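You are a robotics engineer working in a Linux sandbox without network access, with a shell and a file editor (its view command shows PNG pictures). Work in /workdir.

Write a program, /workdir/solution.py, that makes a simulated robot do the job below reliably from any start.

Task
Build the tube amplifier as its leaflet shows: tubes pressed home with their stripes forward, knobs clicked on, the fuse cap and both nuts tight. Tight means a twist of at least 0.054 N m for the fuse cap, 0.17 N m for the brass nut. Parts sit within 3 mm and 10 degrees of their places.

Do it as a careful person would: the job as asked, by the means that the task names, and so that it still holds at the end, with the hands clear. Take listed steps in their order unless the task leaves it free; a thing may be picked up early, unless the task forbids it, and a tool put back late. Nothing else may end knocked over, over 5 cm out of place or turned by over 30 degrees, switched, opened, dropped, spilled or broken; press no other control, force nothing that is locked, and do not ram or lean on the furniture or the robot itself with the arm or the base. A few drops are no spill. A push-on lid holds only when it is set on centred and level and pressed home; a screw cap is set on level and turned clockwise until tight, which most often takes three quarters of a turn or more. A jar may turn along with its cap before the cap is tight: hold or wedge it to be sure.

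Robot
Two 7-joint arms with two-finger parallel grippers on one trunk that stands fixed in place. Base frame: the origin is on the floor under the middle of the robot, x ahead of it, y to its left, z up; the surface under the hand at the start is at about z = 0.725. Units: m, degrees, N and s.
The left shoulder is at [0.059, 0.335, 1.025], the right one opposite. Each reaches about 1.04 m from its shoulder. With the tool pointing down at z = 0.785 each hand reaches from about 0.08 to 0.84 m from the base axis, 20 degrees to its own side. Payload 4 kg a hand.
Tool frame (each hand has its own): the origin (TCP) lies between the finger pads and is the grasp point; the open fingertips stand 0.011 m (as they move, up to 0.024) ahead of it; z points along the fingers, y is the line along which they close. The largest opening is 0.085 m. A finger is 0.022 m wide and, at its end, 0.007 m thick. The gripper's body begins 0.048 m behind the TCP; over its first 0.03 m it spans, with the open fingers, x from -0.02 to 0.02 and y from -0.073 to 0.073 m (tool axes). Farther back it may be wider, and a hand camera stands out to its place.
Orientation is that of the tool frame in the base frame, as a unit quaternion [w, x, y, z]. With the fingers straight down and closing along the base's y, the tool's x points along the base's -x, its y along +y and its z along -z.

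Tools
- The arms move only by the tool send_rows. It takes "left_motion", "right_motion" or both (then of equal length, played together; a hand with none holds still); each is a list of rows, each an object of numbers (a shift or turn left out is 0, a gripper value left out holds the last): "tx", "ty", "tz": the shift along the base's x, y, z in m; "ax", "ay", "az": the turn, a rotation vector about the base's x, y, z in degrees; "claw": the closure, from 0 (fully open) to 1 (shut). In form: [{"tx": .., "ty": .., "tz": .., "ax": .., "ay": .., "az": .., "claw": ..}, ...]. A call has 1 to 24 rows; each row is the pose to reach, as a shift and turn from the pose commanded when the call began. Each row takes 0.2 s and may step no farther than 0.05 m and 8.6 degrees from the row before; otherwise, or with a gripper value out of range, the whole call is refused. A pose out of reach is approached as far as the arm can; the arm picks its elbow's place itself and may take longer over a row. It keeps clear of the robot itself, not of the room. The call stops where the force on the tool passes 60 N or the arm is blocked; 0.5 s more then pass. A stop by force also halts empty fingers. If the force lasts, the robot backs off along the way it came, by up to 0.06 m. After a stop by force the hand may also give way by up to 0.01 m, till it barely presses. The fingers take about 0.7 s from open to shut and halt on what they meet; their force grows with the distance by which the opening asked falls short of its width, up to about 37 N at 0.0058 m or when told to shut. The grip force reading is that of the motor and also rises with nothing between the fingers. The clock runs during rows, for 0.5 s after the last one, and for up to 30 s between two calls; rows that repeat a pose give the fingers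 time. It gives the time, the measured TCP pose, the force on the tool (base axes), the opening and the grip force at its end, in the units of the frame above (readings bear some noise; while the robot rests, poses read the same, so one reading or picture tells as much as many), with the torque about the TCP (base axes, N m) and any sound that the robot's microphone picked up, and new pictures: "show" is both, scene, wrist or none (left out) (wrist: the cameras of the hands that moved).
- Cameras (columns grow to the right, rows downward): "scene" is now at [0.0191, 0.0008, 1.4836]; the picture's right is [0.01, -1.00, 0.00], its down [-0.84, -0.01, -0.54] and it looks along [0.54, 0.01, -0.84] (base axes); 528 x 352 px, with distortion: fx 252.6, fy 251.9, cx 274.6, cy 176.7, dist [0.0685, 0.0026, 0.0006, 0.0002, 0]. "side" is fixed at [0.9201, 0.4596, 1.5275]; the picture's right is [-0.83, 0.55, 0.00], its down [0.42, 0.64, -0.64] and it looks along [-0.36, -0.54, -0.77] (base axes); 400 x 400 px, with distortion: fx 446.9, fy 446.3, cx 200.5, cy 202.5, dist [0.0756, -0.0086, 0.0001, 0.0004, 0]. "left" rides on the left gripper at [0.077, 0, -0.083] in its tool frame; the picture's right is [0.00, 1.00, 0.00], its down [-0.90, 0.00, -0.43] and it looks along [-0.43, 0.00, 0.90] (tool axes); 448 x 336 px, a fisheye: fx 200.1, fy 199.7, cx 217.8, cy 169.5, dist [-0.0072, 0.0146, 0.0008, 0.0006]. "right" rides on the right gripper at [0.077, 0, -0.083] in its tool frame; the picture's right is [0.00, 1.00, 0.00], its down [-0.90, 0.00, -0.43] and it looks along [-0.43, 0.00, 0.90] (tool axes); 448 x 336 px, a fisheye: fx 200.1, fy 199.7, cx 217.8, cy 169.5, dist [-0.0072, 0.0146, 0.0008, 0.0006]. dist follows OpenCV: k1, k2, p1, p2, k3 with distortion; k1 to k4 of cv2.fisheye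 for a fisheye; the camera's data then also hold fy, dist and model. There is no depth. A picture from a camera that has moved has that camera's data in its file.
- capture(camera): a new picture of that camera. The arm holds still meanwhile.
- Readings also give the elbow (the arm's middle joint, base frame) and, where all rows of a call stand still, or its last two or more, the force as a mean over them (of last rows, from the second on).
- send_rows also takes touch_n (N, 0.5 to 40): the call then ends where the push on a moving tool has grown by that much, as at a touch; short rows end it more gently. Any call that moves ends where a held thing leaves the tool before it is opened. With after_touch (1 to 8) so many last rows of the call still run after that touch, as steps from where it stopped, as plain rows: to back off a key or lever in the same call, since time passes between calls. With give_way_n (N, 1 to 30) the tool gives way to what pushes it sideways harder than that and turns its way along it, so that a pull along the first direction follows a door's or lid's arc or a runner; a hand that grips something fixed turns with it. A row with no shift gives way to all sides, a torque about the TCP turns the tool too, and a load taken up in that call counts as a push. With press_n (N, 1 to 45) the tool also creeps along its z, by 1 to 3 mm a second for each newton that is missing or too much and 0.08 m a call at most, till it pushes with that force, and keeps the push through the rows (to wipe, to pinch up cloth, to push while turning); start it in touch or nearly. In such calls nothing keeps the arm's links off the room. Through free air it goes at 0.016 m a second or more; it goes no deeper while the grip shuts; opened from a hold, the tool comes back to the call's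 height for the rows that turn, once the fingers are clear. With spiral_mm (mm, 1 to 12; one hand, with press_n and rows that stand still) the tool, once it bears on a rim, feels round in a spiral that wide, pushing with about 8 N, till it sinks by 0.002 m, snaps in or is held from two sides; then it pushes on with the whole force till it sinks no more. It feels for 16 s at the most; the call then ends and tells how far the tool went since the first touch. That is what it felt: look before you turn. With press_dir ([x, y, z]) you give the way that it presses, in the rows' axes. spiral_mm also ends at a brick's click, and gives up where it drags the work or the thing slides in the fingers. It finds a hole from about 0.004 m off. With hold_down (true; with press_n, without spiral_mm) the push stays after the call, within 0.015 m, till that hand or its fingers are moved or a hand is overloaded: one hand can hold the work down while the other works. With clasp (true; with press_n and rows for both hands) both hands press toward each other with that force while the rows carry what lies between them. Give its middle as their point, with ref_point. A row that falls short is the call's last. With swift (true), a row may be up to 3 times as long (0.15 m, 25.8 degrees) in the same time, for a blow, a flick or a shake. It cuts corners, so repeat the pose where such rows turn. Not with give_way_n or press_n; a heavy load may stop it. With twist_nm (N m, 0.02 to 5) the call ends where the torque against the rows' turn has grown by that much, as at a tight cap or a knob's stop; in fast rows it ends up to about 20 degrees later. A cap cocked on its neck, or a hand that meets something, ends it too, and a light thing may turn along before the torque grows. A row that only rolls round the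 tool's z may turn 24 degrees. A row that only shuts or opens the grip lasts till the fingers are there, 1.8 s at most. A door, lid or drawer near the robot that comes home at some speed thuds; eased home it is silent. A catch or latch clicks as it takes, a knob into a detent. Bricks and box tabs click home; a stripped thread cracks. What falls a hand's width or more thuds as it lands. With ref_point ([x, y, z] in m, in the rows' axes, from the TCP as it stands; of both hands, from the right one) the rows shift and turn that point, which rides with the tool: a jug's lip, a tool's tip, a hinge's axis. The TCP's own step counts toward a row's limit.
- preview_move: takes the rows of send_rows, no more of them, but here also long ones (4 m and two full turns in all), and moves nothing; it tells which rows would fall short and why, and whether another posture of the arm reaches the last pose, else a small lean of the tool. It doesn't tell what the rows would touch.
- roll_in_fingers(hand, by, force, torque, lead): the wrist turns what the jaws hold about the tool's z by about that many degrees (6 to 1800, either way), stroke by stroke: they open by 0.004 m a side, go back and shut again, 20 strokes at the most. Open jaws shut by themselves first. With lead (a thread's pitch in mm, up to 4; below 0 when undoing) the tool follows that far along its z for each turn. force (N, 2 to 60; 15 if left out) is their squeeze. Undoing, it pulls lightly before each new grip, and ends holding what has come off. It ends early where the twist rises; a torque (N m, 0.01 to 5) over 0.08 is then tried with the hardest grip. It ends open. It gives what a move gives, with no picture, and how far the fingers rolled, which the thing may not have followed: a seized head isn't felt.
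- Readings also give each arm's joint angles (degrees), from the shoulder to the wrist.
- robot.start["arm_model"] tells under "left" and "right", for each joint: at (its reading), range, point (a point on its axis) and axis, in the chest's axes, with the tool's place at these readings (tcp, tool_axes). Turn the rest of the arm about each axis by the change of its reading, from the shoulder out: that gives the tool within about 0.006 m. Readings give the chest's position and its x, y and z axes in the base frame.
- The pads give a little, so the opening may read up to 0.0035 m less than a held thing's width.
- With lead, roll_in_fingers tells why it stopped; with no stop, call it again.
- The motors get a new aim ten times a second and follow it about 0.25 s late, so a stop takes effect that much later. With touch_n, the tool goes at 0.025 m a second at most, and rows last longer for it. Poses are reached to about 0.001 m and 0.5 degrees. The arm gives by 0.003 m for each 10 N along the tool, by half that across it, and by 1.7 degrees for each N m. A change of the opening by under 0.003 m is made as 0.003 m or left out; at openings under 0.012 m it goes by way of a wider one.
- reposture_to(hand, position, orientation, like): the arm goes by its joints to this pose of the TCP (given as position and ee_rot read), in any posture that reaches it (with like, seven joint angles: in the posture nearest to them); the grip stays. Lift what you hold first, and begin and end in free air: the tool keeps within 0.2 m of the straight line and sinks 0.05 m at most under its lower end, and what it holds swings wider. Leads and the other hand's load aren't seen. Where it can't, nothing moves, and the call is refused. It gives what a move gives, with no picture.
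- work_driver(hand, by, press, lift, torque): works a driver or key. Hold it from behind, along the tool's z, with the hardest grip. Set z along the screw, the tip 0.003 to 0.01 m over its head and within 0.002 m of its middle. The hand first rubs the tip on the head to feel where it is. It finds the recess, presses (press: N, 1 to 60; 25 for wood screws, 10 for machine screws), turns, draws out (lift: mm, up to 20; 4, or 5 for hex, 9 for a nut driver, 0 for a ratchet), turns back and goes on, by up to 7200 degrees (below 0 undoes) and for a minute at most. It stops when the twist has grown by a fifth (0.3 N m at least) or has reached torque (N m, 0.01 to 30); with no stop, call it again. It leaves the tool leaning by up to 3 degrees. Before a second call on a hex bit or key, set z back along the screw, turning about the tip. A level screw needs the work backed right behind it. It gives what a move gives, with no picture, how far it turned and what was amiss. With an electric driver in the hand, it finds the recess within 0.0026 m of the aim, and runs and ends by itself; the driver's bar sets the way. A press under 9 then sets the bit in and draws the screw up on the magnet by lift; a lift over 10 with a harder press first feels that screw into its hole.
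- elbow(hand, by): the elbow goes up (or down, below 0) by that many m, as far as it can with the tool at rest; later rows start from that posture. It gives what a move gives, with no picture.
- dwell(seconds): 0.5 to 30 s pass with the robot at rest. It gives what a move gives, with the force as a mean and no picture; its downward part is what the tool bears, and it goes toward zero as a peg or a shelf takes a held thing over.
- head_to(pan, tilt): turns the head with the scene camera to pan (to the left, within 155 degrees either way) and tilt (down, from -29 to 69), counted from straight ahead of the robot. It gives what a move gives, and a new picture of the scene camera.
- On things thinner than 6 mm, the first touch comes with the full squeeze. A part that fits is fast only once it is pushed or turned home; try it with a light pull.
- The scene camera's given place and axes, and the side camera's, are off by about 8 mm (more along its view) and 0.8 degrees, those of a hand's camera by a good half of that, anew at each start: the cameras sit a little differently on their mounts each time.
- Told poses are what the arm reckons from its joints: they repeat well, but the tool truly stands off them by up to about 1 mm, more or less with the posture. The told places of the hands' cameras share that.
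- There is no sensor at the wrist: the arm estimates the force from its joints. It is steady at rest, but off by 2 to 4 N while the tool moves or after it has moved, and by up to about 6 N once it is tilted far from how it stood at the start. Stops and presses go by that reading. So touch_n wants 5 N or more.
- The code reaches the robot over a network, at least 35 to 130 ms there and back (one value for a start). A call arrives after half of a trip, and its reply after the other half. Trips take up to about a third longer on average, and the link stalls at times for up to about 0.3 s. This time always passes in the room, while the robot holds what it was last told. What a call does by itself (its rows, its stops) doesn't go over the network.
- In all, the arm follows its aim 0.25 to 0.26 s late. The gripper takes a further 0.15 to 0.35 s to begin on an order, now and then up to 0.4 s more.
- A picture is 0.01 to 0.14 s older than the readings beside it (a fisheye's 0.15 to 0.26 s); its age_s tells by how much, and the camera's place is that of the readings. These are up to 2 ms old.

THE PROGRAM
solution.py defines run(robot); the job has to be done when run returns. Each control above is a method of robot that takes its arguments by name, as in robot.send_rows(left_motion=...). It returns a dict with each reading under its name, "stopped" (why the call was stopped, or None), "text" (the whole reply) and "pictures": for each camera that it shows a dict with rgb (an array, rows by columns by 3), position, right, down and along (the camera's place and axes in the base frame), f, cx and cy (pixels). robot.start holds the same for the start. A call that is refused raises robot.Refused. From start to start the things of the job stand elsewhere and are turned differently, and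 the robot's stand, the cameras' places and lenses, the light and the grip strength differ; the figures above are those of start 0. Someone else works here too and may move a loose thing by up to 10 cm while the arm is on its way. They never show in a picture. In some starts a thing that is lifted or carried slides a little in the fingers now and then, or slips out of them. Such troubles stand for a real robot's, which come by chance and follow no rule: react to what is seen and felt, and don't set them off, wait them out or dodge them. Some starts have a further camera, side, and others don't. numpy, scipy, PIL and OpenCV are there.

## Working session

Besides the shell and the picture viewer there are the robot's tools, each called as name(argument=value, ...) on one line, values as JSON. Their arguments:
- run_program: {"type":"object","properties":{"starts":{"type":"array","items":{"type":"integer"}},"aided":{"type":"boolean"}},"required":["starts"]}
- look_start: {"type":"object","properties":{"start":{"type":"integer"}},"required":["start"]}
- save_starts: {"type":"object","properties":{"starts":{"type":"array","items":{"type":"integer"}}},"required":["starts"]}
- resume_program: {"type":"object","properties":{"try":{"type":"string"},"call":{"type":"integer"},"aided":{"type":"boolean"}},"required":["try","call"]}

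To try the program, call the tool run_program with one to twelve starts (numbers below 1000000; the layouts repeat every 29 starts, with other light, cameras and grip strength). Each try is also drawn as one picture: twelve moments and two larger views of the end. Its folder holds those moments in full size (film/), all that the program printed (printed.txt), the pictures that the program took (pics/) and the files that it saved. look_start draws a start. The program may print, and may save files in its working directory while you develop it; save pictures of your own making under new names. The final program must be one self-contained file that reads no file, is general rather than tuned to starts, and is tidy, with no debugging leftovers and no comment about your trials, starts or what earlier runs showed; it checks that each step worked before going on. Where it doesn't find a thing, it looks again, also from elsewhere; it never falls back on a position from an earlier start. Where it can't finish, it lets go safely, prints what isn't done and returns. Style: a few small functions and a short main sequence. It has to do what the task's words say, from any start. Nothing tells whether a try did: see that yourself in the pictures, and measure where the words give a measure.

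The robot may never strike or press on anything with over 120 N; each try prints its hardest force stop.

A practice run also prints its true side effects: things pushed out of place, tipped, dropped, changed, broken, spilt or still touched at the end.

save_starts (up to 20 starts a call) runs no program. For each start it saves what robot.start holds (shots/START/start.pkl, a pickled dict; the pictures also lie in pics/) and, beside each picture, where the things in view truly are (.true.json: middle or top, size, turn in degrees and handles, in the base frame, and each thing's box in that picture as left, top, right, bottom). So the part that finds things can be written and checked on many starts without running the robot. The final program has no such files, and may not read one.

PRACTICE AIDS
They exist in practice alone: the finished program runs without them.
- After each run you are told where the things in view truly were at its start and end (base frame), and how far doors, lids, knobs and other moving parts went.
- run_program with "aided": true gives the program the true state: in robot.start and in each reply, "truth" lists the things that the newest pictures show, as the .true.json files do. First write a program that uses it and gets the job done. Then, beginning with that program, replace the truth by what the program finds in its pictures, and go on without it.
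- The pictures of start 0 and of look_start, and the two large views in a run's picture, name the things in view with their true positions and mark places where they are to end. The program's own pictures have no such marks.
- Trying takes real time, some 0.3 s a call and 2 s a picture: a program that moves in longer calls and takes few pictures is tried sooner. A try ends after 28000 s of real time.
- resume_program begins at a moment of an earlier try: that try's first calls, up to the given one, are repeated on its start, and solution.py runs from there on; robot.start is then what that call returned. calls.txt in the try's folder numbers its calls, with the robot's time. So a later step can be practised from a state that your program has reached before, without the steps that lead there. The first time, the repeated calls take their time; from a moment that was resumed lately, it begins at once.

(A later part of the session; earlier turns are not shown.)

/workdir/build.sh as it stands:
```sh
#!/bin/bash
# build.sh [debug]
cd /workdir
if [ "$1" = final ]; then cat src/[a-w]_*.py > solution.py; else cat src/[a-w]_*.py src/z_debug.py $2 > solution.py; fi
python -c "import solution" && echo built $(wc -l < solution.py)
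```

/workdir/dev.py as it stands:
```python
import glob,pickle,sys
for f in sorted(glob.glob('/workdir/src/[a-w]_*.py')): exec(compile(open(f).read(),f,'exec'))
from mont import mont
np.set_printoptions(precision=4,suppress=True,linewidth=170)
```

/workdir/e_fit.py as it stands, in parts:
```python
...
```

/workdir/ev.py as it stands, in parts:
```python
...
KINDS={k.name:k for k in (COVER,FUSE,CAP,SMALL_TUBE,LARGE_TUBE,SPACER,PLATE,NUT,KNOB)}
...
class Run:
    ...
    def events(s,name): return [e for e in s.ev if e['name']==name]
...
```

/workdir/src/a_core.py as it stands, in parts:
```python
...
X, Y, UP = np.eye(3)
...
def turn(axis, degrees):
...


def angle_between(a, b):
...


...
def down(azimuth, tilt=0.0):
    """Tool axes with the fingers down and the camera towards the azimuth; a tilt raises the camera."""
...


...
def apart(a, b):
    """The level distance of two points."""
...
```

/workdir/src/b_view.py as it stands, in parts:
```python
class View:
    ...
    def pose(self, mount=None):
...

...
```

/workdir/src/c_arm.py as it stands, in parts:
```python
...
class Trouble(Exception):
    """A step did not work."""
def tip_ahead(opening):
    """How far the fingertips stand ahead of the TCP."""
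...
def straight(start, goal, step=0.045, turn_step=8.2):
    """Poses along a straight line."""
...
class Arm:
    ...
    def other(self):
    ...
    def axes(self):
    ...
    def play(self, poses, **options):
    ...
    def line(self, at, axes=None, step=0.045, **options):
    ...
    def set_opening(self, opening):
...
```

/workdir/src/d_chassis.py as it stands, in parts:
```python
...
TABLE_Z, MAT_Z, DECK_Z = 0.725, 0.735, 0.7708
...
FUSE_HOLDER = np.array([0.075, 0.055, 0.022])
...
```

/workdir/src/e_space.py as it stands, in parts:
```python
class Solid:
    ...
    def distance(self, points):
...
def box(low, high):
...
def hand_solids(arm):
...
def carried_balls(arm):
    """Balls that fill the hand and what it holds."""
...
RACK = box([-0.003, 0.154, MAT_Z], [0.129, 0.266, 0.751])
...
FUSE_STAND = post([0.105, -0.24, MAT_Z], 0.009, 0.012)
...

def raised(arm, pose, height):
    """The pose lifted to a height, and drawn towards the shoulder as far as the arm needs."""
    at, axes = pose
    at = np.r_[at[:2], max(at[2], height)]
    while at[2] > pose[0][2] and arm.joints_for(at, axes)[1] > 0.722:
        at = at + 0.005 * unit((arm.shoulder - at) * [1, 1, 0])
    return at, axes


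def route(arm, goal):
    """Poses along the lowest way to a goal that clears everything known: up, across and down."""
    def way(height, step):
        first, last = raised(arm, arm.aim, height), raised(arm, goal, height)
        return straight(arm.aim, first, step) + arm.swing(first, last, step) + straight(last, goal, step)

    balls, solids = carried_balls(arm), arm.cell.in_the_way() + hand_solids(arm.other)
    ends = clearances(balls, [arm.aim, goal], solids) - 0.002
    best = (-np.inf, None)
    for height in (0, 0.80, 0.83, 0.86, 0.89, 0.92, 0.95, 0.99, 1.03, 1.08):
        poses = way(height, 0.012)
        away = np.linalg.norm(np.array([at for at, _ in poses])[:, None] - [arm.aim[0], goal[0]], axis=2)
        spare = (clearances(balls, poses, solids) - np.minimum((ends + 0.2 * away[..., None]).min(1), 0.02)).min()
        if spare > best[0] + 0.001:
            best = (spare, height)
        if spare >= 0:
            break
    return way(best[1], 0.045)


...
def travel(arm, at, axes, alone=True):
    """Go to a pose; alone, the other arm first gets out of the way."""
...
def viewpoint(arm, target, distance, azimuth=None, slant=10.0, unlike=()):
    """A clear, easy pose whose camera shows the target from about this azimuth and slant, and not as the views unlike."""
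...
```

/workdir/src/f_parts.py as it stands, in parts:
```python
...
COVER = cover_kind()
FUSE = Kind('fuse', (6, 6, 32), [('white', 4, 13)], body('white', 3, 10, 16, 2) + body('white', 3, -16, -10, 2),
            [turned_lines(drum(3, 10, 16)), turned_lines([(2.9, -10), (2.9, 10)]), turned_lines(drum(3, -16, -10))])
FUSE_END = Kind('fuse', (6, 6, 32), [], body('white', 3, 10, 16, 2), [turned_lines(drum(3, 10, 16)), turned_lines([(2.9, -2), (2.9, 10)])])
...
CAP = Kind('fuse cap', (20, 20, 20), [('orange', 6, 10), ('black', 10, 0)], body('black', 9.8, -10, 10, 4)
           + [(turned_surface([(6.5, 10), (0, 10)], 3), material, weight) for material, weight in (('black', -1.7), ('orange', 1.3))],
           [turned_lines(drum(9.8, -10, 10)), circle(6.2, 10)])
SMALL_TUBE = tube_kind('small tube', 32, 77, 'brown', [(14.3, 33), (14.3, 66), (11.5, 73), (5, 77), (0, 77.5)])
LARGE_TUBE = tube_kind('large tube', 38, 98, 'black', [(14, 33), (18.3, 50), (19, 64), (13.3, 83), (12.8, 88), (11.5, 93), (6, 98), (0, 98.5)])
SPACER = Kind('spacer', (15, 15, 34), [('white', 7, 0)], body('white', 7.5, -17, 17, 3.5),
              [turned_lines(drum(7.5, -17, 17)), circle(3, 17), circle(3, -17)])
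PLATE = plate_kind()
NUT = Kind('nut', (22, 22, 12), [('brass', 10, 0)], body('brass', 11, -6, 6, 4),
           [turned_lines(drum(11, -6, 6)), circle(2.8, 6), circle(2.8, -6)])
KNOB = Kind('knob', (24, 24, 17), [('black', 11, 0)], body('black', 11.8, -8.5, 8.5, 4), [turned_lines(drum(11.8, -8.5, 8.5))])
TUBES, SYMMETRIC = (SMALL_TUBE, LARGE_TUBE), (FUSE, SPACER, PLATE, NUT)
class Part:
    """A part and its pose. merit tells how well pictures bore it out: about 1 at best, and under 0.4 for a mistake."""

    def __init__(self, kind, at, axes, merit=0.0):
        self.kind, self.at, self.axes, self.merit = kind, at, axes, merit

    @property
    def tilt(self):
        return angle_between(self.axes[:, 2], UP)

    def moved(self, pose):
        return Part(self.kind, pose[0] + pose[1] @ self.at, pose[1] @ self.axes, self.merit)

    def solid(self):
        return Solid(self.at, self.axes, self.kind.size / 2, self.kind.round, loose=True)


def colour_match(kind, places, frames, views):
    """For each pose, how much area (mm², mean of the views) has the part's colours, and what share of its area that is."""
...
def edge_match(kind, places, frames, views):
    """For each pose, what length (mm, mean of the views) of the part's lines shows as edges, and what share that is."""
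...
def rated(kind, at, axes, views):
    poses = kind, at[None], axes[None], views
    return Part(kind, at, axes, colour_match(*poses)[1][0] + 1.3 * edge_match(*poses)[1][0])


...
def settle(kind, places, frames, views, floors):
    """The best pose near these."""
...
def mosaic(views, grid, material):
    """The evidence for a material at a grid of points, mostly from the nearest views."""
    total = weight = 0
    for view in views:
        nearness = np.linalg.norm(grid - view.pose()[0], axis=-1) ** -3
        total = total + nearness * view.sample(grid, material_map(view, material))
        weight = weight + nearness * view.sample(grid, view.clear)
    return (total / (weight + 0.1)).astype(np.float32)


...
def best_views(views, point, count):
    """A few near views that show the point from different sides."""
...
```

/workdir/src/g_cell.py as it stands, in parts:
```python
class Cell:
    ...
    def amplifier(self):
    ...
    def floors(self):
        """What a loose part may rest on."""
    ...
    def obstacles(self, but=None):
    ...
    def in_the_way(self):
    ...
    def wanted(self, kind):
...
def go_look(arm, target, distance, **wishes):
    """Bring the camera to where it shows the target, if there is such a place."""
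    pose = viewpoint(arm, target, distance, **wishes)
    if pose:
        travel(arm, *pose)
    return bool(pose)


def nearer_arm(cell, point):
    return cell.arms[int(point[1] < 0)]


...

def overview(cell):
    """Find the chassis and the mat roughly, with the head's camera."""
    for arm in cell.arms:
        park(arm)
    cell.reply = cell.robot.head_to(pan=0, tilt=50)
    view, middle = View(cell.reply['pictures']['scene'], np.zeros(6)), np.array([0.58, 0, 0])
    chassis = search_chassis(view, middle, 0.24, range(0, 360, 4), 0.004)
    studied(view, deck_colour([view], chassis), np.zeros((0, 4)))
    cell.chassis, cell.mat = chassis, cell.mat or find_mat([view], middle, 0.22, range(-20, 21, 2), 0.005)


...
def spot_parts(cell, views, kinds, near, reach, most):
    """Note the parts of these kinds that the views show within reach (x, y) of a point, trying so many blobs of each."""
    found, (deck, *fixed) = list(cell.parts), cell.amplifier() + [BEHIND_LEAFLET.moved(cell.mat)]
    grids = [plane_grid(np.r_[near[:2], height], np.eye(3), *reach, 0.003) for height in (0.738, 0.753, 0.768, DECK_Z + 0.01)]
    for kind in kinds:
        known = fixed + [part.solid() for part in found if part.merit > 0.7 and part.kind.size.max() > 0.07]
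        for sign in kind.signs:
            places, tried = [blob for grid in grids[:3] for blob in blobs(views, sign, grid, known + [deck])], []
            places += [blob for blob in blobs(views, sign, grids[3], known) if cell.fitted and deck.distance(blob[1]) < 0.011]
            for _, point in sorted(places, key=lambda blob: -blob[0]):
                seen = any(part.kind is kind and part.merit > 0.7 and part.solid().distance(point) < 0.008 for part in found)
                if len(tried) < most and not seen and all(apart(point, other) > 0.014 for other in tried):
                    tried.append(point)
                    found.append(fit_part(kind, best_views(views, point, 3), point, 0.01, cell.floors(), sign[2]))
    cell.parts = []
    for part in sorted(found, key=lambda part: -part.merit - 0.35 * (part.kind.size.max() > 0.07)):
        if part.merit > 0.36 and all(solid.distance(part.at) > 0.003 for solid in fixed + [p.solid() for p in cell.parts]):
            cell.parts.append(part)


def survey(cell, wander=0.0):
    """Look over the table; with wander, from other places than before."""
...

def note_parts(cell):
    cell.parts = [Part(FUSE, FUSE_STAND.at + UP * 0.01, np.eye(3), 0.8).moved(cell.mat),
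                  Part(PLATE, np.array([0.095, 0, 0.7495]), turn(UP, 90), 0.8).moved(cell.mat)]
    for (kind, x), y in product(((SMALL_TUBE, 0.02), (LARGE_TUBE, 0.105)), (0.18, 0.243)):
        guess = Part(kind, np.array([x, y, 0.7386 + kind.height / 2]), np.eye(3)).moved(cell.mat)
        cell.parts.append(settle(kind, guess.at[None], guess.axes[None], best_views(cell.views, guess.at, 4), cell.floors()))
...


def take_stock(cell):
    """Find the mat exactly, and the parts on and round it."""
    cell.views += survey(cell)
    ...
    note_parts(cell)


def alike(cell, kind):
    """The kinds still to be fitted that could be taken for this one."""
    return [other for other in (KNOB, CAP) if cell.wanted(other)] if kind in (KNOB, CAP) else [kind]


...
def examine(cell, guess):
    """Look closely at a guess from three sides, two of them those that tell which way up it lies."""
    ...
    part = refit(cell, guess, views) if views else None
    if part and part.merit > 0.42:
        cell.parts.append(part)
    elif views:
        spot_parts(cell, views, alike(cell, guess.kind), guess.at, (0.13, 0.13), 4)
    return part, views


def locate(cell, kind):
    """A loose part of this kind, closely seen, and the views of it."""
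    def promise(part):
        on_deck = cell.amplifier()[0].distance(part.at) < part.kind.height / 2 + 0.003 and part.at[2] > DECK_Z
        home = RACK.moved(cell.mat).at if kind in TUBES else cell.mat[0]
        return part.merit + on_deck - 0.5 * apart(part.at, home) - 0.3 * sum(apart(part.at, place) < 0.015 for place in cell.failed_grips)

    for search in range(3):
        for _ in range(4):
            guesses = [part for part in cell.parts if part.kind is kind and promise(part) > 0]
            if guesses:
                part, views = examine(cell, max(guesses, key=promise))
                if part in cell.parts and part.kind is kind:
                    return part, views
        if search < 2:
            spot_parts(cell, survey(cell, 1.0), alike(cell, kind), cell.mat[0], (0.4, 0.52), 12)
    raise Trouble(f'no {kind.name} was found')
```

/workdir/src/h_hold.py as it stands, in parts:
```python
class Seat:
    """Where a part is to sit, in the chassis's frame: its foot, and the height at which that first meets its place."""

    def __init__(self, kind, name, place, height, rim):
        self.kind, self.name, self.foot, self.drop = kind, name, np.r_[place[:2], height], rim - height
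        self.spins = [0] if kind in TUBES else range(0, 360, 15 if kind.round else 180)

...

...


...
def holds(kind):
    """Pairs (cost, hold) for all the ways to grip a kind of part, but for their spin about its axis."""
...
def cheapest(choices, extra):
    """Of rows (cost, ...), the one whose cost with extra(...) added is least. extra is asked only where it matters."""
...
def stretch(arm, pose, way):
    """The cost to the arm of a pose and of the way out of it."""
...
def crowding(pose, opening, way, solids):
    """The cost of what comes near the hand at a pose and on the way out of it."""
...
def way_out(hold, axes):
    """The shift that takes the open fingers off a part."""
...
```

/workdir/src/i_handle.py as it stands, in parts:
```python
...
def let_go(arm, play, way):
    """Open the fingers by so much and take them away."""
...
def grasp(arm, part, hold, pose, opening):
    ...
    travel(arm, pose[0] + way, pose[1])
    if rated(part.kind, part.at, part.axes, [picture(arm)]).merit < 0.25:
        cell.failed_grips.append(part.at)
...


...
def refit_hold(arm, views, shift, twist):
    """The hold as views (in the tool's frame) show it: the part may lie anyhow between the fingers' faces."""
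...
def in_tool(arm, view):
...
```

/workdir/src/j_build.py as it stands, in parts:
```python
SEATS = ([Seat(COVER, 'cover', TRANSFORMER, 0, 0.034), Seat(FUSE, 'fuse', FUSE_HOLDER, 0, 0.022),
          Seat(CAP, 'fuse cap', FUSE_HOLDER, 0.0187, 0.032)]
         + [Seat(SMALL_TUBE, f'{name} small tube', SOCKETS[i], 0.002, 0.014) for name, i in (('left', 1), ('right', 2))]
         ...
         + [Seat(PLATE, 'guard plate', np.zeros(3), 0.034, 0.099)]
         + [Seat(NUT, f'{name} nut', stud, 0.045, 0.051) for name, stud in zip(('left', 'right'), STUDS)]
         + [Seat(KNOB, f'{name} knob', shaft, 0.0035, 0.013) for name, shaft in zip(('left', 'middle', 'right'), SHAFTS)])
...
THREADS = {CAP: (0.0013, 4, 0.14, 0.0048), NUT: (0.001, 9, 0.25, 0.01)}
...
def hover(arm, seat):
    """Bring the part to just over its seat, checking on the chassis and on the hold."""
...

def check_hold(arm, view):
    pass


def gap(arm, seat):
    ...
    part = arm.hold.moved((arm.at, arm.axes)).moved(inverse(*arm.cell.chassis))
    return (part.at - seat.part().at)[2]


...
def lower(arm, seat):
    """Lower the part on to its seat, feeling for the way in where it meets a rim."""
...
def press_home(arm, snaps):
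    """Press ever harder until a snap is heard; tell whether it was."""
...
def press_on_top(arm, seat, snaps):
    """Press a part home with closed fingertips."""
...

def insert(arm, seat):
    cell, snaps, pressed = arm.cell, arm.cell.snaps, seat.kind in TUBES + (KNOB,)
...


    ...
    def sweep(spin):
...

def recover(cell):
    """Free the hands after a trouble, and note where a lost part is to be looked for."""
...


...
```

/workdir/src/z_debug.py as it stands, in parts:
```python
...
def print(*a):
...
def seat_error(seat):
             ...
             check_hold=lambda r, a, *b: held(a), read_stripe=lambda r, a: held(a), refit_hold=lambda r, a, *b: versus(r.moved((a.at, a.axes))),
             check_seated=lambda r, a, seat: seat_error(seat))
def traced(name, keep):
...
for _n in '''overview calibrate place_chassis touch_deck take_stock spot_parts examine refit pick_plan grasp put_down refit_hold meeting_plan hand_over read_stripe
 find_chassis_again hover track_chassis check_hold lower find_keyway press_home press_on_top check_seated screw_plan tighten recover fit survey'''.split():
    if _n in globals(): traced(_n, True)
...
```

```bash
cd /workdir && python - <<'E'
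p='src/f_parts.py'; s=open(p).read()
s=s.replace("""        nearness = np.linalg.norm(grid - view.pose()[0], axis=-1) ** -3
""","""        nearness = (3 * np.linalg.norm(grid - view.pose()[0], axis=-1)) ** -6
""").replace("(weight + 0.1)","(weight + 0.003)")
s=s.replace("""        self.kind, self.at, self.axes, self.merit = kind, at, axes, merit
""","""        self.kind, self.at, self.axes, self.merit, self.examined = kind, at, axes, merit, False
""")
open(p,'w').write(s)

p='src/g_cell.py'; s=open(p).read()
s=s.replace("for height in (0.738, 0.753, 0.768, DECK_Z + 0.01)]","for height in (0.739, 0.749, 0.759, 0.769, 0.781)]")
s=s.replace("for grid in grids[:3]","for grid in grids[:-1]").replace("grids[3], known","grids[-1], known")
s=s.replace("""        if part.merit > 0.36 and all(solid.distance(part.at) > 0.003 for solid in fixed + [p.solid() for p in cell.parts]):
""","""        rivals = [other.solid() for other in cell.parts if other.kind is part.kind or other.merit > 0.7]
        if part.merit > 0.36 and all(solid.distance(part.at) > 0.003 for solid in fixed + rivals):
""")
s=s.replace("""    return [other for other in (KNOB, CAP) if cell.wanted(other)] if kind in (KNOB, CAP) else [kind]
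""","""    group = next((group for group in ((KNOB, CAP), TUBES) if kind in group), [kind])
    return [other for other in group if other is kind or cell.wanted(other)]
""")
s=s.replace("""    if part and part.merit > 0.42:
        cell.parts.append(part)
""","""    if part and part.merit > 0.42:
        part.examined = True
        cell.parts = [other for other in cell.parts if part.solid().distance(other.at) > 0] + [part]
""")
old=s[s.index("def locate("):]
s=s.replace(old,'''def locate(cell, kind):
    """A loose part of this kind, closely seen, and the views of it."""
    def promise(part):
        on_deck = cell.amplifier()[0].distance(part.at) < part.kind.height / 2 + 0.003 and part.at[2] > DECK_Z
        home = RACK.moved(cell.mat).at if kind in TUBES else cell.mat[0]
        failures = sum(apart(part.at, place) < 0.015 for place in cell.failed_grips)
        return part.merit + on_deck - 0.5 * apart(part.at, home) - 0.2 * failures - 0.45 * (part.kind is not kind)

    for search in range(4):
        for _ in range(5):
            guesses = [part for part in cell.parts if part.kind is kind or part.kind in alike(cell, kind) and not part.examined]
            if guesses and promise(guess := max(guesses, key=promise)) > 0.3 - 0.3 * search:
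                part, views = examine(cell, guess)
                if part in cell.parts and part.kind is kind:
                    return part, views
        if search < 3:
            spot_parts(cell, survey(cell, 1.0), alike(cell, kind), cell.mat[0], (0.4, 0.52), 14)
    raise Trouble(f'no {kind.name} was found')
''')
s=s.replace('''    pose = viewpoint(arm, target, distance, **wishes)
    if pose:
        travel(arm, *pose)
    return bool(pose)
''','''    pose = viewpoint(arm, target, distance, **wishes)
    try:
        if pose:
            travel(arm, *pose)
    except Trouble:
        arm.line(*raised(arm, arm.aim, arm.aim[0][2] + 0.05))
        return False
    return bool(pose)
''')
old=s[s.index("def note_parts("):s.index("def take_stock")]
s=s.replace(old,'''def stored_parts(cell):
    """The parts for which the mat has a rest, as if they stood there."""
    parts = [Part(kind, np.array([x, y, 0.7386 + kind.height / 2]), np.eye(3))
             for kind, x in ((SMALL_TUBE, 0.02), (LARGE_TUBE, 0.105)) for y in (0.18, 0.243)]
    parts += [Part(FUSE, FUSE_STAND.at + UP * 0.01, np.eye(3), 0.8), Part(PLATE, np.array([0.095, 0, 0.7495]), turn(UP, 90), 0.8)]
    return [part.moved(cell.mat) for part in parts]


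def note_parts(cell):
    cell.parts = [part if part.merit else settle(part.kind, part.at[None], part.axes[None], best_views(cell.views, part.at, 4), cell.floors())
                  for part in stored_parts(cell)]
    spot_parts(cell, cell.views, [COVER, SMALL_TUBE, LARGE_TUBE, NUT, KNOB, CAP, SPACER], cell.mat[0], (0.33, 0.45), 7)


''')
s=s.replace("""    overview(cell)
    shots, mounts""","""    overview(cell)
    cell.parts = stored_parts(cell)
    shots, mounts""")
open(p,'w').write(s)

p='src/e_space.py'; s=open(p).read()
s=s.replace("""    balls, solids = carried_balls(arm), arm.cell.in_the_way() + hand_solids(arm.other)
""","""    balls, solids = carried_balls(arm), [UNSEEN] + arm.cell.in_the_way() + hand_solids(arm.other)
    rise = np.r_[0.6, [0.2] * (len(solids) - 1)]
""").replace("(ends + 0.2 * away[..., None])","(ends + rise * away[..., None])")
s=s.replace("""

def raised(""","""UNSEEN = box([-2, -2, 0], [2, 2, 0.83])


def raised(""")
open(p,'w').write(s)

p='src/j_build.py'; s=open(p).read()
old=s[s.index("def insert("):s.index("def recover(")]
s=s.replace(old,'''def upright_plan(cell, place, opening, sweep):
    """The arm and the tool's pose, upright on the chassis with the TCP at a place of it, with room to roll by the sweep."""
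    at, up, solids = cell.chassis[0] + cell.chassis[1] @ place, cell.chassis[1][:, 2], cell.obstacles()

    def poses(azimuth):
        return [(at, cell.chassis[1] @ down(azimuth + turned)) for turned in range(0, -sweep - 1, -30)]

    choices = [(max(stretch(arm, pose, 0.03 * up) for pose in poses(azimuth)) + 0.3 * (arm.at[2] > 0.92), arm, azimuth)
               for arm in cell.arms for azimuth in range(0, 360, 15)]
    _, best = cheapest(choices, lambda _, azimuth: max(crowding(pose, opening, 0.03 * up, solids) for pose in poses(azimuth)))
    if not best:
        raise Trouble('no room for an upright hand')
    return best[0], poses(best[1])[0]


def feel_top(cell, seat):
    """How far the top of a part stands over where it should be, felt with the fingertips."""
    opening, up = 0.009 * (seat.kind in (SPACER, NUT)), cell.chassis[1][:, 2]
    place = seat.foot + UP * (seat.kind.height + tip_ahead(opening)) + X * 0.099 * (seat.kind is PLATE)
    arm, (at, axes) = upright_plan(cell, place + UP * 0.005, opening, 0)
    arm.set_opening(opening)
    travel(arm, at + up * 0.025, axes)
    arm.line(at - up * 0.011, step=0.003, touch_n=6)
    height = (arm.at - at) @ up + 0.005
    arm.line(at + up * 0.03, step=0.012)
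    return height


def insert(arm, seat):
    """Set the held part on its seat; press it home if it snaps, else feel whether it is down."""
    cell, snaps, snapping = arm.cell, arm.cell.snaps, seat.kind in TUBES + (KNOB,)
    hover(arm, seat)
    lower(arm, seat)
    home = snapping and press_home(arm, snaps)
    let_go(arm, 0.006, cell.chassis[1][:, 2] * np.linalg.norm(way_out(arm.hold, arm.axes)))
    cell.unsure = seat
    if not (home or (press_on_top(arm, seat, snaps) if snapping else abs(feel_top(cell, seat) - seat.thread) < 0.0028)):
        raise Trouble(f'the {seat.name} is not home')


def screw(cell, seat):
    """Screw a part down by quarter turns until the twist stops two of them early; tell whether it did."""
    pitch, turns, twist, give = THREADS[seat.kind]
    hold, up, stops = holds(seat.kind)[0][1], cell.chassis[1][:, 2], 0
    opening, lowest = hold.width + 0.009, seat.foot + UP * (tip_ahead(hold.width) + 0.002 + 0.004 * (seat.kind is CAP))
    arm, (at, axes) = upright_plan(cell, lowest, opening, 90)
    arm.set_opening(opening)
    travel(arm, at + up * 0.035, axes)
    at = at + up * seat.thread
    arm.line(at, step=0.005, touch_n=6)
    for stroke in range(4 * turns):
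        if abs(arm.set_opening(hold.width - give) - hold.width) > 0.003:
            break
        stopped = arm.play(straight(arm.aim, (at - up * 0.0012, turn(up, -90) @ axes), turn_step=10), twist_nm=twist)
        stops = stops + 1 if stopped and (not stops or angle_between(arm.axes[:, 0], axes[:, 0]) < 50) else 0
        at = at + (arm.at - at) * [0.5, 0.5, 0] - up * pitch / 4 * (stroke * pitch / 4 < seat.thread)
        arm.set_opening(opening)
        if stops == 2:
            break
        arm.play(straight(arm.aim, (at, axes), turn_step=22.5))
    arm.set_opening(opening)
    arm.line(arm.aim[0] + up * 0.035, step=0.012)
    return stops == 2


def tighten(cell, seat):
    for _ in range(3):
        if screw(cell, seat) and abs(feel_top(cell, seat)) < 0.002:
            return
    raise Trouble(f'the {seat.name} did not get tight')


''')
s=s.replace("Seat(CAP, 'fuse cap', FUSE_HOLDER, 0.0187, 0.032)","Seat(CAP, 'fuse cap', FUSE_HOLDER, 0.0161, 0.032, 0.0026)")
s=s.replace("stud, 0.045, 0.051)","stud, 0.039, 0.051, 0.006)")
s=s.replace("    return (part.at - seat.part().at)[2]","    return (part.at - seat.part().at)[2] - seat.thread")
s=s.replace("""def check_hold(arm, view):
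    pass
""","""def check_hold(arm, view):
    refit_hold(arm, [in_tool(arm, view)], 0.004, 10)
""")
open(p,'w').write(s)
p='src/h_hold.py'; s=open(p).read()
s=s.replace('''    """Where a part is to sit, in the chassis's frame: its foot, and the height at which that first meets its place."""

    def __init__(self, kind, name, place, height, rim):
        self.kind, self.name, self.foot, self.drop = kind, name, np.r_[place[:2], height], rim - height
''','''    """Where a part is to sit, in the chassis's frame: the height of its foot, that at which the foot first meets its
    place, and how much of the way down it is screwed."""

    def __init__(self, kind, name, place, height, rim, thread=0.0):
        self.kind, self.name, self.foot, self.drop, self.thread = kind, name, np.r_[place[:2], height], rim - height, thread
''')
open(p,'w').write(s)
p='src/z_debug.py'; s=open(p).read()
s=s.replace("check_seated=lambda r, a, seat: seat_error(seat))","feel_top=lambda r, a, seat: ('%.1f mm' % (r * 1000), seat_error(seat)), insert=lambda r, a, seat: seat_error(seat))")
s=s.replace("check_seated screw_plan tighten","feel_top insert screw tighten")
open(p,'w').write(s)
E
time python e_spot.py 22/8 22/7 22/23 22/21; ./build.sh debug
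```

```text
8 cpu77: FALSE fuse cap[57, 29, 74]0.70 knob[57, 29, 74]0.63 knob[52, 28, 74]0.56 knob[79, -46, 74]0.54 fuse cap[52, 28, 74]0.49 fuse cap[79, -46, 73]0.46 fuse cap[51, 41, 74]0.38 fuse cap[48, -52, 74]0.38
7 cpu79: MISS spacer@[76, -18, 74]/0; small tube() e5 t71/54 m0.61; FALSE large tube[78, 14, 77]0.50 knob[79, -46, 74]0.53 fuse cap[79, -46, 73]0.51 fuse cap[48, -52, 75]0.43 spacer[51, -50, 73]0.43 fuse cap[91, -46, 74]0.41 knob[91, -46, 74]0.40 spacer[51, -44, 74]0.37
23 cpu106: spacer() e7 t79/73 m0.49; nut() e5 t1/30 m1.01; FALSE large tube[78, -51, 77]0.73 large tube[88, -51, 74]0.67 knob[90, -51, 74]0.48 fuse cap[91, -51, 74]0.47 spacer[51, -55, 74]0.43 fuse cap[78, -54, 74]0.36
21 cpu96: cover() e5 t100/15 m1.13; MISS large tube@[82, 17, 74]/86; MISS small tube@[72, 18, 77]/92; fuse cap(knob) e0 t79/87 m0.93; FALSE large tube[83, 16, 74]0.52 small tube[63, -47, 76]0.37 fuse cap[82, 13, 74]0.56 knob[82, 13, 74]0.54 fuse cap[75, -36, 74]0.38 fuse cap[54, -46, 75]0.36
built 1997
real	3m23.071s
user	5m58.845s
sys	0m31.226s
```

```bash
cd /workdir && python e_fit.py "knob,fuse cap,nut,guard plate,large tube,small tube" > o.txt; python - <<'E'
import re,sys
sys.path.insert(0,'/workdir')
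from ev import *
import collections
L=open('/workdir/o.txt').read().splitlines()
D=collections.defaultdict(list)
for l,d in zip(L,[(22,s) for s in (13,16,5,8,20,7,21,23,28)]+[(21,19),(19,0)]):
    r=Run(*d); K={e['n0']:e['args'][1][1] for e in r.events('refit')}
    for m in re.finditer(r'n(\d+) e(\[.*?\]) t(\d+)/(\d+) m(-?[\d.]+)',l):
        e=np.linalg.norm(eval(m[2])); D[K[int(m[1])]].append((float(m[5]),round(e,1),int(m[3]),int(m[4]),d[1],int(m[1])))
for k,v in D.items():
    v.sort(); print(k,len(v),'median',v[len(v)//2][0],'low',[x[:2] for x in v[:5]],'bad',[x for x in v if x[1]>2.5 or abs(x[2]-x[3])>7])
E
```

```text
nut 20 median 1.13 low [(1.01, np.float64(0.6)), (1.02, np.float64(0.5)), (1.07, np.float64(0.4)), (1.09, np.float64(0.9)), (1.11, np.float64(1.4))] bad [(1.07, np.float64(0.4), 8, 0, 8, 137)]
knob 30 median 1.21 low [(0.05, np.float64(135.1)), (0.07, np.float64(42.4)), (0.13, np.float64(93.2)), (0.98, np.float64(0.5)), (1.05, np.float64(1.6))] bad [(0.05, np.float64(135.1), 4, 0, 5, 148), (0.07, np.float64(42.4), 16, 0, 23, 141), (0.13, np.float64(93.2), 91, 0, 28, 167)]
fuse cap 10 median 1.13 low [(1.02, np.float64(1.4)), (1.03, np.float64(1.5)), (1.05, np.float64(1.1)), (1.12, np.float64(1.0)), (1.12, np.float64(1.4))] bad []
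large tube 20 median 0.78 low [(0.22, np.float64(71.8)), (0.53, np.float64(0.8)), (0.66, np.float64(1.1)), (0.66, np.float64(1.3)), (0.69, np.float64(1.9))] bad [(0.22, np.float64(71.8), 75, 84, 21, 243)]
small tube 20 median 0.82 low [(0.64, np.float64(0.9)), (0.65, np.float64(1.6)), (0.67, np.float64(1.3)), (0.7, np.float64(1.1)), (0.71, np.float64(1.8))] bad []
guard plate 1 median 1.35 low [(1.35, np.float64(0.8))] bad []
```

```bash
cd /workdir && python - <<'E'
p='src/f_parts.py'; s=open(p).read()
s=s.replace("""    return Part(kind, at, axes, colour_match(*poses)[1][0] + 1.3 * edge_match(*poses)[1][0])
""","""    usual = 0.8 if kind in TUBES + (FUSE, FUSE_END, SPACER) else 1.12
    return Part(kind, at, axes, (colour_match(*poses)[1][0] + 1.3 * edge_match(*poses)[1][0]) / usual)
""").replace("about 1 at best, and under 0.4 for a mistake","about 1 as a rule, and about 0.5 or less for a mistake")
open(p,'w').write(s)
p='src/g_cell.py'; s=open(p).read()
s=s.replace("merit > 0.7","merit > 0.75").replace("part.merit > 0.36","part.merit > 0.45").replace("part.merit > 0.42","part.merit > 0.58")
open(p,'w').write(s)
p='src/i_handle.py'; s=open(p).read()
s=s.replace(".merit < 0.25",".merit < 0.28")
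open(p,'w').write(s)
E
./build.sh debug
```

```text
built 1998
```

run_program(starts=[0,13,18,5,25,3], aided=true)

```text
start 0: the program ran to its end; ended at 1796 s after 927 calls; force stops 0; side effects: none; picture: runs/023_start0/film.png
truly, at the start (base frame, m): amplifier chassis middle [0.614, -0.002, 0.778], turned -90.0 degrees; transformer cover middle [0.55, 0.204, 0.755], turned 84.0 degrees; fuse middle [0.762, -0.243, 0.751], turned -90.0 degrees; guard plate middle [0.754, -0.003, 0.749], turned -90.0 degrees; spacer middle [0.565, -0.244, 0.752], turned 119.0 degrees; spacer middle [0.52, -0.214, 0.752], turned -91.0 degrees; large tube middle [0.766, 0.24, 0.787], turned -90.0 degrees; large tube middle [0.765, 0.176, 0.787], turned -90.0 degrees; small tube middle [0.623, 0.24, 0.752], turned 172.0 degrees; small tube middle [0.62, 0.178, 0.752], turned 177.0 degrees; brass nut middle [0.721, -0.22, 0.741], turned -43.0 degrees; brass nut middle [0.804, -0.261, 0.737], turned 131.0 degrees; amplifier knob middle [0.595, -0.186, 0.743], turned -125.0 degrees; amplifier knob middle [0.508, -0.089, 0.739], turned 14.0 degrees; amplifier knob middle [0.71, -0.264, 0.743], turned -21.0 degrees; fuse cap middle [0.613, -0.254, 0.745], turned 76.0 degrees
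truly, at the end (base frame, m): amplifier chassis middle [0.614, -0.002, 0.778], turned -91.0 degrees; transformer cover middle [0.664, 0.026, 0.791], turned 89.0 degrees; fuse middle [0.702, -0.149, 0.738], turned 65.0 degrees; guard plate middle [0.754, -0.003, 0.749], turned -90.0 degrees; spacer middle [0.565, -0.244, 0.752], turned 119.0 degrees; spacer middle [0.52, -0.214, 0.752], turned -91.0 degrees; large tube middle [0.766, 0.24, 0.787], turned -90.0 degrees; large tube middle [0.765, 0.176, 0.787], turned -90.0 degrees; small tube middle [0.623, 0.239, 0.752], turned -128.0 degrees; small tube middle [0.62, 0.176, 0.752], turned -121.0 degrees; brass nut middle [0.721, -0.22, 0.741], turned -43.0 degrees; brass nut middle [0.804, -0.261, 0.737], turned 131.0 degrees; amplifier knob middle [0.595, -0.186, 0.743], turned -125.0 degrees; amplifier knob middle [0.508, -0.089, 0.738], turned 14.0 degrees; amplifier knob middle [0.71, -0.264, 0.743], turned -21.0 degrees; fuse cap middle [0.613, -0.254, 0.745], turned 76.0 degrees
fuse: the fuse slipped out of the fingers
fuse: no way to grip the fuse
fuse: no way to grip the fuse
fuse: the grip on the fuse failed
fuse: the grip on the fuse failed
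fuse: no way to grip the fuse
fuse: the grip on the fuse failed
fuse: the grip on the fuse failed
fuse: no way to grip the fuse
fuse: the grip on the fuse failed
Not done: fuse, fuse cap, left small tube, right small tube, left large tube, right large tube, left spacer, right spacer, guard plate, left nut, right nut, left knob, middle knob, right knob
t 1796 calls 927 real 1805 cpu 421

start 13: the program ran to its end; ended at 1466 s after 768 calls; force stops 0; side effects: none; picture: runs/023_start13/film.png
truly, at the start (base frame, m): amplifier chassis middle [0.563, 0.002, 0.778], turned -90.0 degrees; transformer cover middle [0.488, 0.244, 0.755], turned -118.0 degrees; guard plate middle [0.703, 0.002, 0.749], turned -90.0 degrees; spacer middle [0.516, -0.231, 0.752], turned -157.0 degrees; spacer middle [0.456, -0.255, 0.742], turned -174.0 degrees; large tube middle [0.713, 0.245, 0.787], turned -90.0 degrees; large tube middle [0.713, 0.181, 0.787], turned -90.0 degrees; small tube middle [0.622, 0.183, 0.776], turned 13.0 degrees; small tube middle [0.528, 0.336, 0.741], turned -62.0 degrees; brass nut middle [0.564, -0.172, 0.741], turned -22.0 degrees; brass nut middle [0.603, -0.281, 0.731], turned -103.0 degrees; amplifier knob middle [0.518, -0.166, 0.743], turned -33.0 degrees; amplifier knob middle [0.456, -0.195, 0.738], turned 19.0 degrees; amplifier knob middle [0.515, -0.279, 0.738], turned -64.0 degrees; fuse cap middle [0.665, -0.252, 0.745], turned -52.0 degrees; folded orange t-shirt middle [0.593, -0.441, 0.756], turned -89.0 degrees
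truly, at the end (base frame, m): amplifier chassis middle [0.562, 0.002, 0.778], turned -91.0 degrees; transformer cover middle [0.613, 0.032, 0.791], turned 89.0 degrees; guard plate middle [0.703, 0.002, 0.749], turned -90.0 degrees; spacer middle [0.558, 0.118, 0.788], turned 15.0 degrees; spacer middle [0.556, -0.115, 0.788], turned 124.0 degrees; large tube middle [0.556, -0.062, 0.821], turned -91.0 degrees; large tube middle [0.558, 0.066, 0.821], turned -91.0 degrees; small tube middle [0.557, 0.024, 0.811], turned -90.0 degrees; small tube middle [0.557, -0.02, 0.811], turned -93.0 degrees; brass nut middle [0.564, -0.172, 0.741], turned -22.0 degrees; brass nut middle [0.603, -0.281, 0.731], turned -103.0 degrees; amplifier knob middle [0.518, -0.166, 0.743], turned -33.0 degrees; amplifier knob middle [0.456, -0.195, 0.738], turned 19.0 degrees; amplifier knob middle [0.515, -0.279, 0.738], turned -65.0 degrees; fuse cap middle [0.611, -0.074, 0.797], turned -168.0 degrees; folded orange t-shirt middle [0.593, -0.441, 0.756], turned -89.0 degrees
right spacer: the right spacer is not home
right spacer: the grip on the spacer failed
right spacer: the grip on the spacer failed
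right spacer: the grip on the spacer failed
right spacer: the spacer is no longer where it was
right spacer: the grip on the spacer failed
right spacer: the grip on the spacer failed
right spacer: the grip on the spacer failed
right spacer: the grip on the spacer failed
right spacer: the grip on the spacer failed
Not done: right spacer, guard plate, left nut, right nut, left knob, middle knob, right knob
t 1466 calls 768 real 1710 cpu 375

start 18: the program ran to its end; ended at 2630 s after 1302 calls; force stops 0; side effects: none; picture: runs/023_start18/film.png
truly, at the start (base frame, m): amplifier chassis middle [0.613, -0.148, 0.778], turned -90.0 degrees; transformer cover middle [0.525, 0.076, 0.755], turned -79.0 degrees; fuse middle [0.763, -0.388, 0.751], turned -90.0 degrees; guard plate middle [0.753, -0.148, 0.749], turned -90.0 degrees; spacer middle [0.585, -0.383, 0.752], turned 3.0 degrees; spacer middle [0.807, -0.274, 0.742], turned 126.0 degrees; large tube middle [0.763, 0.095, 0.787], turned -90.0 degrees; large tube middle [0.763, 0.031, 0.787], turned -90.0 degrees; small tube middle [0.667, 0.138, 0.74], turned 87.0 degrees; small tube middle [0.605, 0.022, 0.75], turned 88.0 degrees; brass nut middle [0.652, -0.427, 0.736], turned 63.0 degrees; brass nut middle [0.731, -0.368, 0.741], turned -5.0 degrees; amplifier knob middle [0.562, -0.344, 0.743], turned -169.0 degrees; amplifier knob middle [0.501, -0.407, 0.733], turned -113.0 degrees; amplifier knob middle [0.795, -0.337, 0.743], turned -116.0 degrees; fuse cap middle [0.676, -0.317, 0.745], turned 19.0 degrees
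truly, at the end (base frame, m): amplifier chassis middle [0.613, -0.148, 0.778], turned -90.0 degrees; transformer cover middle [0.662, -0.118, 0.791], turned -89.0 degrees; fuse middle [0.663, -0.223, 0.787], turned 32.0 degrees; guard plate middle [0.753, -0.148, 0.749], turned -90.0 degrees; spacer middle [0.607, -0.031, 0.788], turned 100.0 degrees; spacer middle [0.608, -0.266, 0.788], turned -131.0 degrees; large tube middle [0.607, -0.084, 0.821], turned -90.0 degrees; large tube middle [0.608, -0.212, 0.821], turned -92.0 degrees; small tube middle [0.608, -0.17, 0.811], turned -90.0 degrees; small tube middle [0.608, -0.126, 0.811], turned -91.0 degrees; brass nut middle [0.652, -0.428, 0.736], turned 63.0 degrees; brass nut middle [0.731, -0.368, 0.741], turned -5.0 degrees; amplifier knob middle [0.562, -0.344, 0.743], turned -169.0 degrees; amplifier knob middle [0.501, -0.407, 0.733], turned -113.0 degrees; amplifier knob middle [0.795, -0.337, 0.743], turned -116.0 degrees; fuse cap middle [0.663, -0.223, 0.797], turned 153.0 degrees
left small tube: the small tube slipped out of the fingers
left small tube: the grip on the small tube failed
left small tube: no way to grip the small tube
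right small tube: no way to grip the small tube
left spacer: the left spacer is not home
guard plate: no way to grip the guard plate
guard plate: no way to grip the guard plate
guard plate: no way to grip the guard plate
guard plate: no way to grip the guard plate
guard plate: no way to grip the guard plate
guard plate: no way to grip the guard plate
guard plate: no way to grip the guard plate
guard plate: no way to grip the guard plate
guard plate: no way to grip the guard plate
solution.py:842: RuntimeWarning: invalid value encountered in divide
  return length / len(views), length / whole
guard plate: no guard plate was found
Not done: guard plate, left nut, right nut, left knob, middle knob, right knob
t 2630 calls 1302 real 2973 cpu 703

start 5: the program ran to its end; ended at 2470 s after 1161 calls; force stops 0; side effects: none; picture: runs/023_start5/film.png
truly, at the start (base frame, m): amplifier chassis middle [0.563, -0.048, 0.778], turned -90.0 degrees; transformer cover middle [0.5, 0.203, 0.755], turned 91.0 degrees; fuse middle [0.713, -0.288, 0.751], turned -90.0 degrees; guard plate middle [0.703, -0.048, 0.749], turned -90.0 degrees; spacer middle [0.457, -0.142, 0.742], turned 177.0 degrees; spacer middle [0.672, -0.341, 0.732], turned -179.0 degrees; large tube middle [0.713, 0.195, 0.787], turned -90.0 degrees; large tube middle [0.713, 0.131, 0.787], turned -90.0 degrees; small tube middle [0.643, 0.256, 0.74], turned 73.0 degrees; small tube middle [0.556, 0.123, 0.75], turned 103.0 degrees; brass nut middle [0.667, -0.229, 0.741], turned 48.0 degrees; brass nut middle [0.555, -0.331, 0.731], turned -177.0 degrees; amplifier knob middle [0.608, -0.215, 0.743], turned -29.0 degrees; amplifier knob middle [0.487, -0.364, 0.733],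 turned 8.0 degrees; amplifier knob middle [0.585, -0.267, 0.743], turned -71.0 degrees; fuse cap middle [0.713, -0.228, 0.745], turned -90.0 degrees
truly, at the end (base frame, m): amplifier chassis middle [0.563, -0.048, 0.778], turned -90.0 degrees; transformer cover middle [0.612, -0.018, 0.791], turned -90.0 degrees; fuse middle [0.613, -0.123, 0.787], turned -75.0 degrees; guard plate middle [0.703, -0.048, 0.749], turned -90.0 degrees; spacer middle [0.558, 0.07, 0.788], turned 164.0 degrees; spacer middle [0.558, -0.165, 0.788], turned 85.0 degrees; large tube middle [0.558, -0.112, 0.821], turned -97.0 degrees; large tube middle [0.558, 0.016, 0.821], turned -93.0 degrees; small tube middle [0.558, -0.026, 0.811], turned -92.0 degrees; small tube middle [0.558, -0.07, 0.811], turned -92.0 degrees; brass nut middle [0.667, -0.229, 0.741], turned 48.0 degrees; brass nut middle [0.555, -0.331, 0.731], turned -177.0 degrees; amplifier knob middle [0.608, -0.215, 0.743], turned -29.0 degrees; amplifier knob middle [0.487, -0.364, 0.733], turned 8.0 degrees; amplifier knob middle [0.585, -0.267, 0.743], turned -71.0 degrees; fuse cap middle [0.613, -0.123, 0.798], turned 51.0 degrees
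right spacer: the spacer slipped out of the fingers
guard plate: no way to grip the guard plate
guard plate: no way to grip the guard plate
guard plate: no way to grip the guard plate
guard plate: no way to grip the guard plate
guard plate: no way to grip the guard plate
guard plate: no way to grip the guard plate
guard plate: no way to grip the guard plate
guard plate: no way to grip the guard plate
guard plate: no way to grip the guard plate
guard plate: no guard plate was found
Not done: guard plate, left nut, right nut, left knob, middle knob, right knob
t 2470 calls 1161 real 2803 cpu 716

start 25: the program ran to its end; ended at 2570 s after 1239 calls; force stops 0; side effects: none; picture: runs/023_start25/film.png
truly, at the start (base frame, m): amplifier chassis middle [0.522, -0.021, 0.775], turned -27.0 degrees; transformer cover middle [0.541, 0.255, 0.755], turned -23.0 degrees; guard plate middle [0.753, 0.002, 0.749], turned -90.0 degrees; spacer middle [0.66, -0.247, 0.752], turned -13.0 degrees; spacer middle [0.61, -0.249, 0.752], turned -28.0 degrees; large tube middle [0.763, 0.245, 0.787], turned -90.0 degrees; large tube middle [0.763, 0.181, 0.787], turned -90.0 degrees; small tube middle [0.567, 0.327, 0.741], turned -45.0 degrees; small tube middle [0.634, 0.186, 0.75], turned -11.0 degrees; brass nut middle [0.506, -0.276, 0.731], turned -97.0 degrees; brass nut middle [0.807, -0.08, 0.736], turned -88.0 degrees; amplifier knob middle [0.506, -0.178, 0.733], turned -76.0 degrees; amplifier knob middle [0.652, -0.205, 0.743], turned -139.0 degrees; amplifier knob middle [0.729, -0.238, 0.743], turned 101.0 degrees; fuse cap middle [0.723, -0.195, 0.745], turned -78.0 degrees; folded orange t-shirt middle [0.643, -0.441, 0.756], turned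 -89.0 degrees
truly, at the end (base frame, m): amplifier chassis middle [0.522, -0.021, 0.775], turned -27.0 degrees; transformer cover middle [0.517, 0.037, 0.788], turned -27.0 degrees; guard plate middle [0.752, 0.002, 0.749], turned -90.0 degrees; spacer middle [0.623, -0.078, 0.79], turned -147.0 degrees; spacer middle [0.416, 0.029, 0.781], turned -84.0 degrees; large tube middle [0.575, -0.055, 0.821], turned -29.0 degrees; large tube middle [0.461, 0.004, 0.816], turned -27.0 degrees; small tube middle [0.499, -0.015, 0.807], turned -25.0 degrees; small tube middle [0.538, -0.035, 0.808], turned -26.0 degrees; brass nut middle [0.506, -0.276, 0.731], turned -97.0 degrees; brass nut middle [0.806, -0.079, 0.736], turned -90.0 degrees; amplifier knob middle [0.506, -0.178, 0.733], turned -76.0 degrees; amplifier knob middle [0.652, -0.205, 0.743], turned -139.0 degrees; amplifier knob middle [0.729, -0.238, 0.743], turned 101.0 degrees; fuse cap middle [0.611, -0.011, 0.799], turned -68.0 degrees; folded orange t-shirt middle [0.643, -0.441, 0.756], turned -89.0 degrees
left small tube: the small tube slipped out of the fingers
guard plate: no way to grip the guard plate
guard plate: no way to grip the guard plate
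guard plate: no way to grip the guard plate
guard plate: no way to grip the guard plate
guard plate: no way to grip the guard plate
guard plate: no way to grip the guard plate
guard plate: no way to grip the guard plate
guard plate: no way to grip the guard plate
guard plate: no way to grip the guard plate
guard plate: no guard plate was found
Not done: guard plate, left nut, right nut, left knob, middle knob, right knob
t 2570 calls 1239 real 2752 cpu 706

start 3: the program ran to its end; ended at 339 s after 158 calls; force stops 0; side effects: amp fuse is still touched; picture: runs/023_start3/film.png
truly, at the start (base frame, m): amplifier chassis middle [0.46, -0.057, 0.774], turned -172.0 degrees; transformer cover middle [0.456, 0.172, 0.75], turned 54.0 degrees; guard plate middle [0.711, -0.083, 0.749], turned -89.0 degrees; spacer middle [0.644, -0.138, 0.752], turned -100.0 degrees; spacer middle [0.494, -0.274, 0.752], turned -155.0 degrees; large tube middle [0.718, 0.16, 0.787], turned -89.0 degrees; large tube middle [0.719, 0.096, 0.787], turned -89.0 degrees; small tube middle [0.557, 0.168, 0.75], turned 94.0 degrees; small tube middle [0.59, 0.103, 0.75], turned 165.0 degrees; brass nut middle [0.736, -0.243, 0.741], turned 98.0 degrees; brass nut middle [0.604, -0.286, 0.741], turned 13.0 degrees; amplifier knob middle [0.653, -0.215, 0.743], turned -178.0 degrees; amplifier knob middle [0.588, -0.198, 0.743], turned 66.0 degrees; amplifier knob middle [0.659, -0.28, 0.743], turned 133.0 degrees; fuse cap middle [0.495, -0.222, 0.745], turned 86.0 degrees; orange t-shirt middle [0.629, 0.333, 0.752], its own corners (two of the hem, then the upper outer ends) [[0.613, 0.264, 0.726], [0.518, 0.399, 0.732], [0.655, 0.41, 0.727], [0.642,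 0.331, 0.726]], the middle of its top edge [0.656, 0.395, 0.731], 20% lying open
truly, at the end (base frame, m): amplifier chassis middle [0.46, -0.057, 0.774], turned -171.0 degrees; transformer cover middle [0.495, -0.102, 0.789], turned 9.0 degrees; fuse middle [0.724, -0.323, 0.902], turned -89.0 degrees; guard plate middle [0.711, -0.083, 0.749], turned -89.0 degrees; spacer middle [0.644, -0.138, 0.752], turned -100.0 degrees; spacer middle [0.494, -0.274, 0.752], turned -155.0 degrees; large tube middle [0.718, 0.16, 0.787], turned -89.0 degrees; large tube middle [0.718, 0.096, 0.787], turned -89.0 degrees; small tube middle [0.557, 0.168, 0.75], turned 94.0 degrees; small tube middle [0.589, 0.103, 0.751], turned 168.0 degrees; brass nut middle [0.736, -0.243, 0.741], turned 98.0 degrees; brass nut middle [0.604, -0.286, 0.741], turned 13.0 degrees; amplifier knob middle [0.653, -0.215, 0.743], turned -178.0 degrees; amplifier knob middle [0.588, -0.198, 0.743], turned 66.0 degrees; amplifier knob middle [0.686, -0.293, 0.743], turned 132.0 degrees; fuse cap middle [0.495, -0.222, 0.745], turned 86.0 degrees
fuse: the fuse could not be brought over its place
fuse: no place to lay the fuse down
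fuse: no place to lay the fuse down
fuse: no place to lay the fuse down
fuse: no place to lay the fuse down
fuse: no place to lay the fuse down
fuse: no place to lay the fuse down
fuse: no place to lay the fuse down
fuse: no place to lay the fuse down
fuse: no place to lay the fuse down
no place to lay the fuse down
Not done: fuse, fuse cap, left small tube, right small tube, left large tube, right large tube, left spacer, right spacer, guard plate, left nut, right nut, left knob, middle knob, right knob
t 339 calls 158 real 652 cpu 141
```

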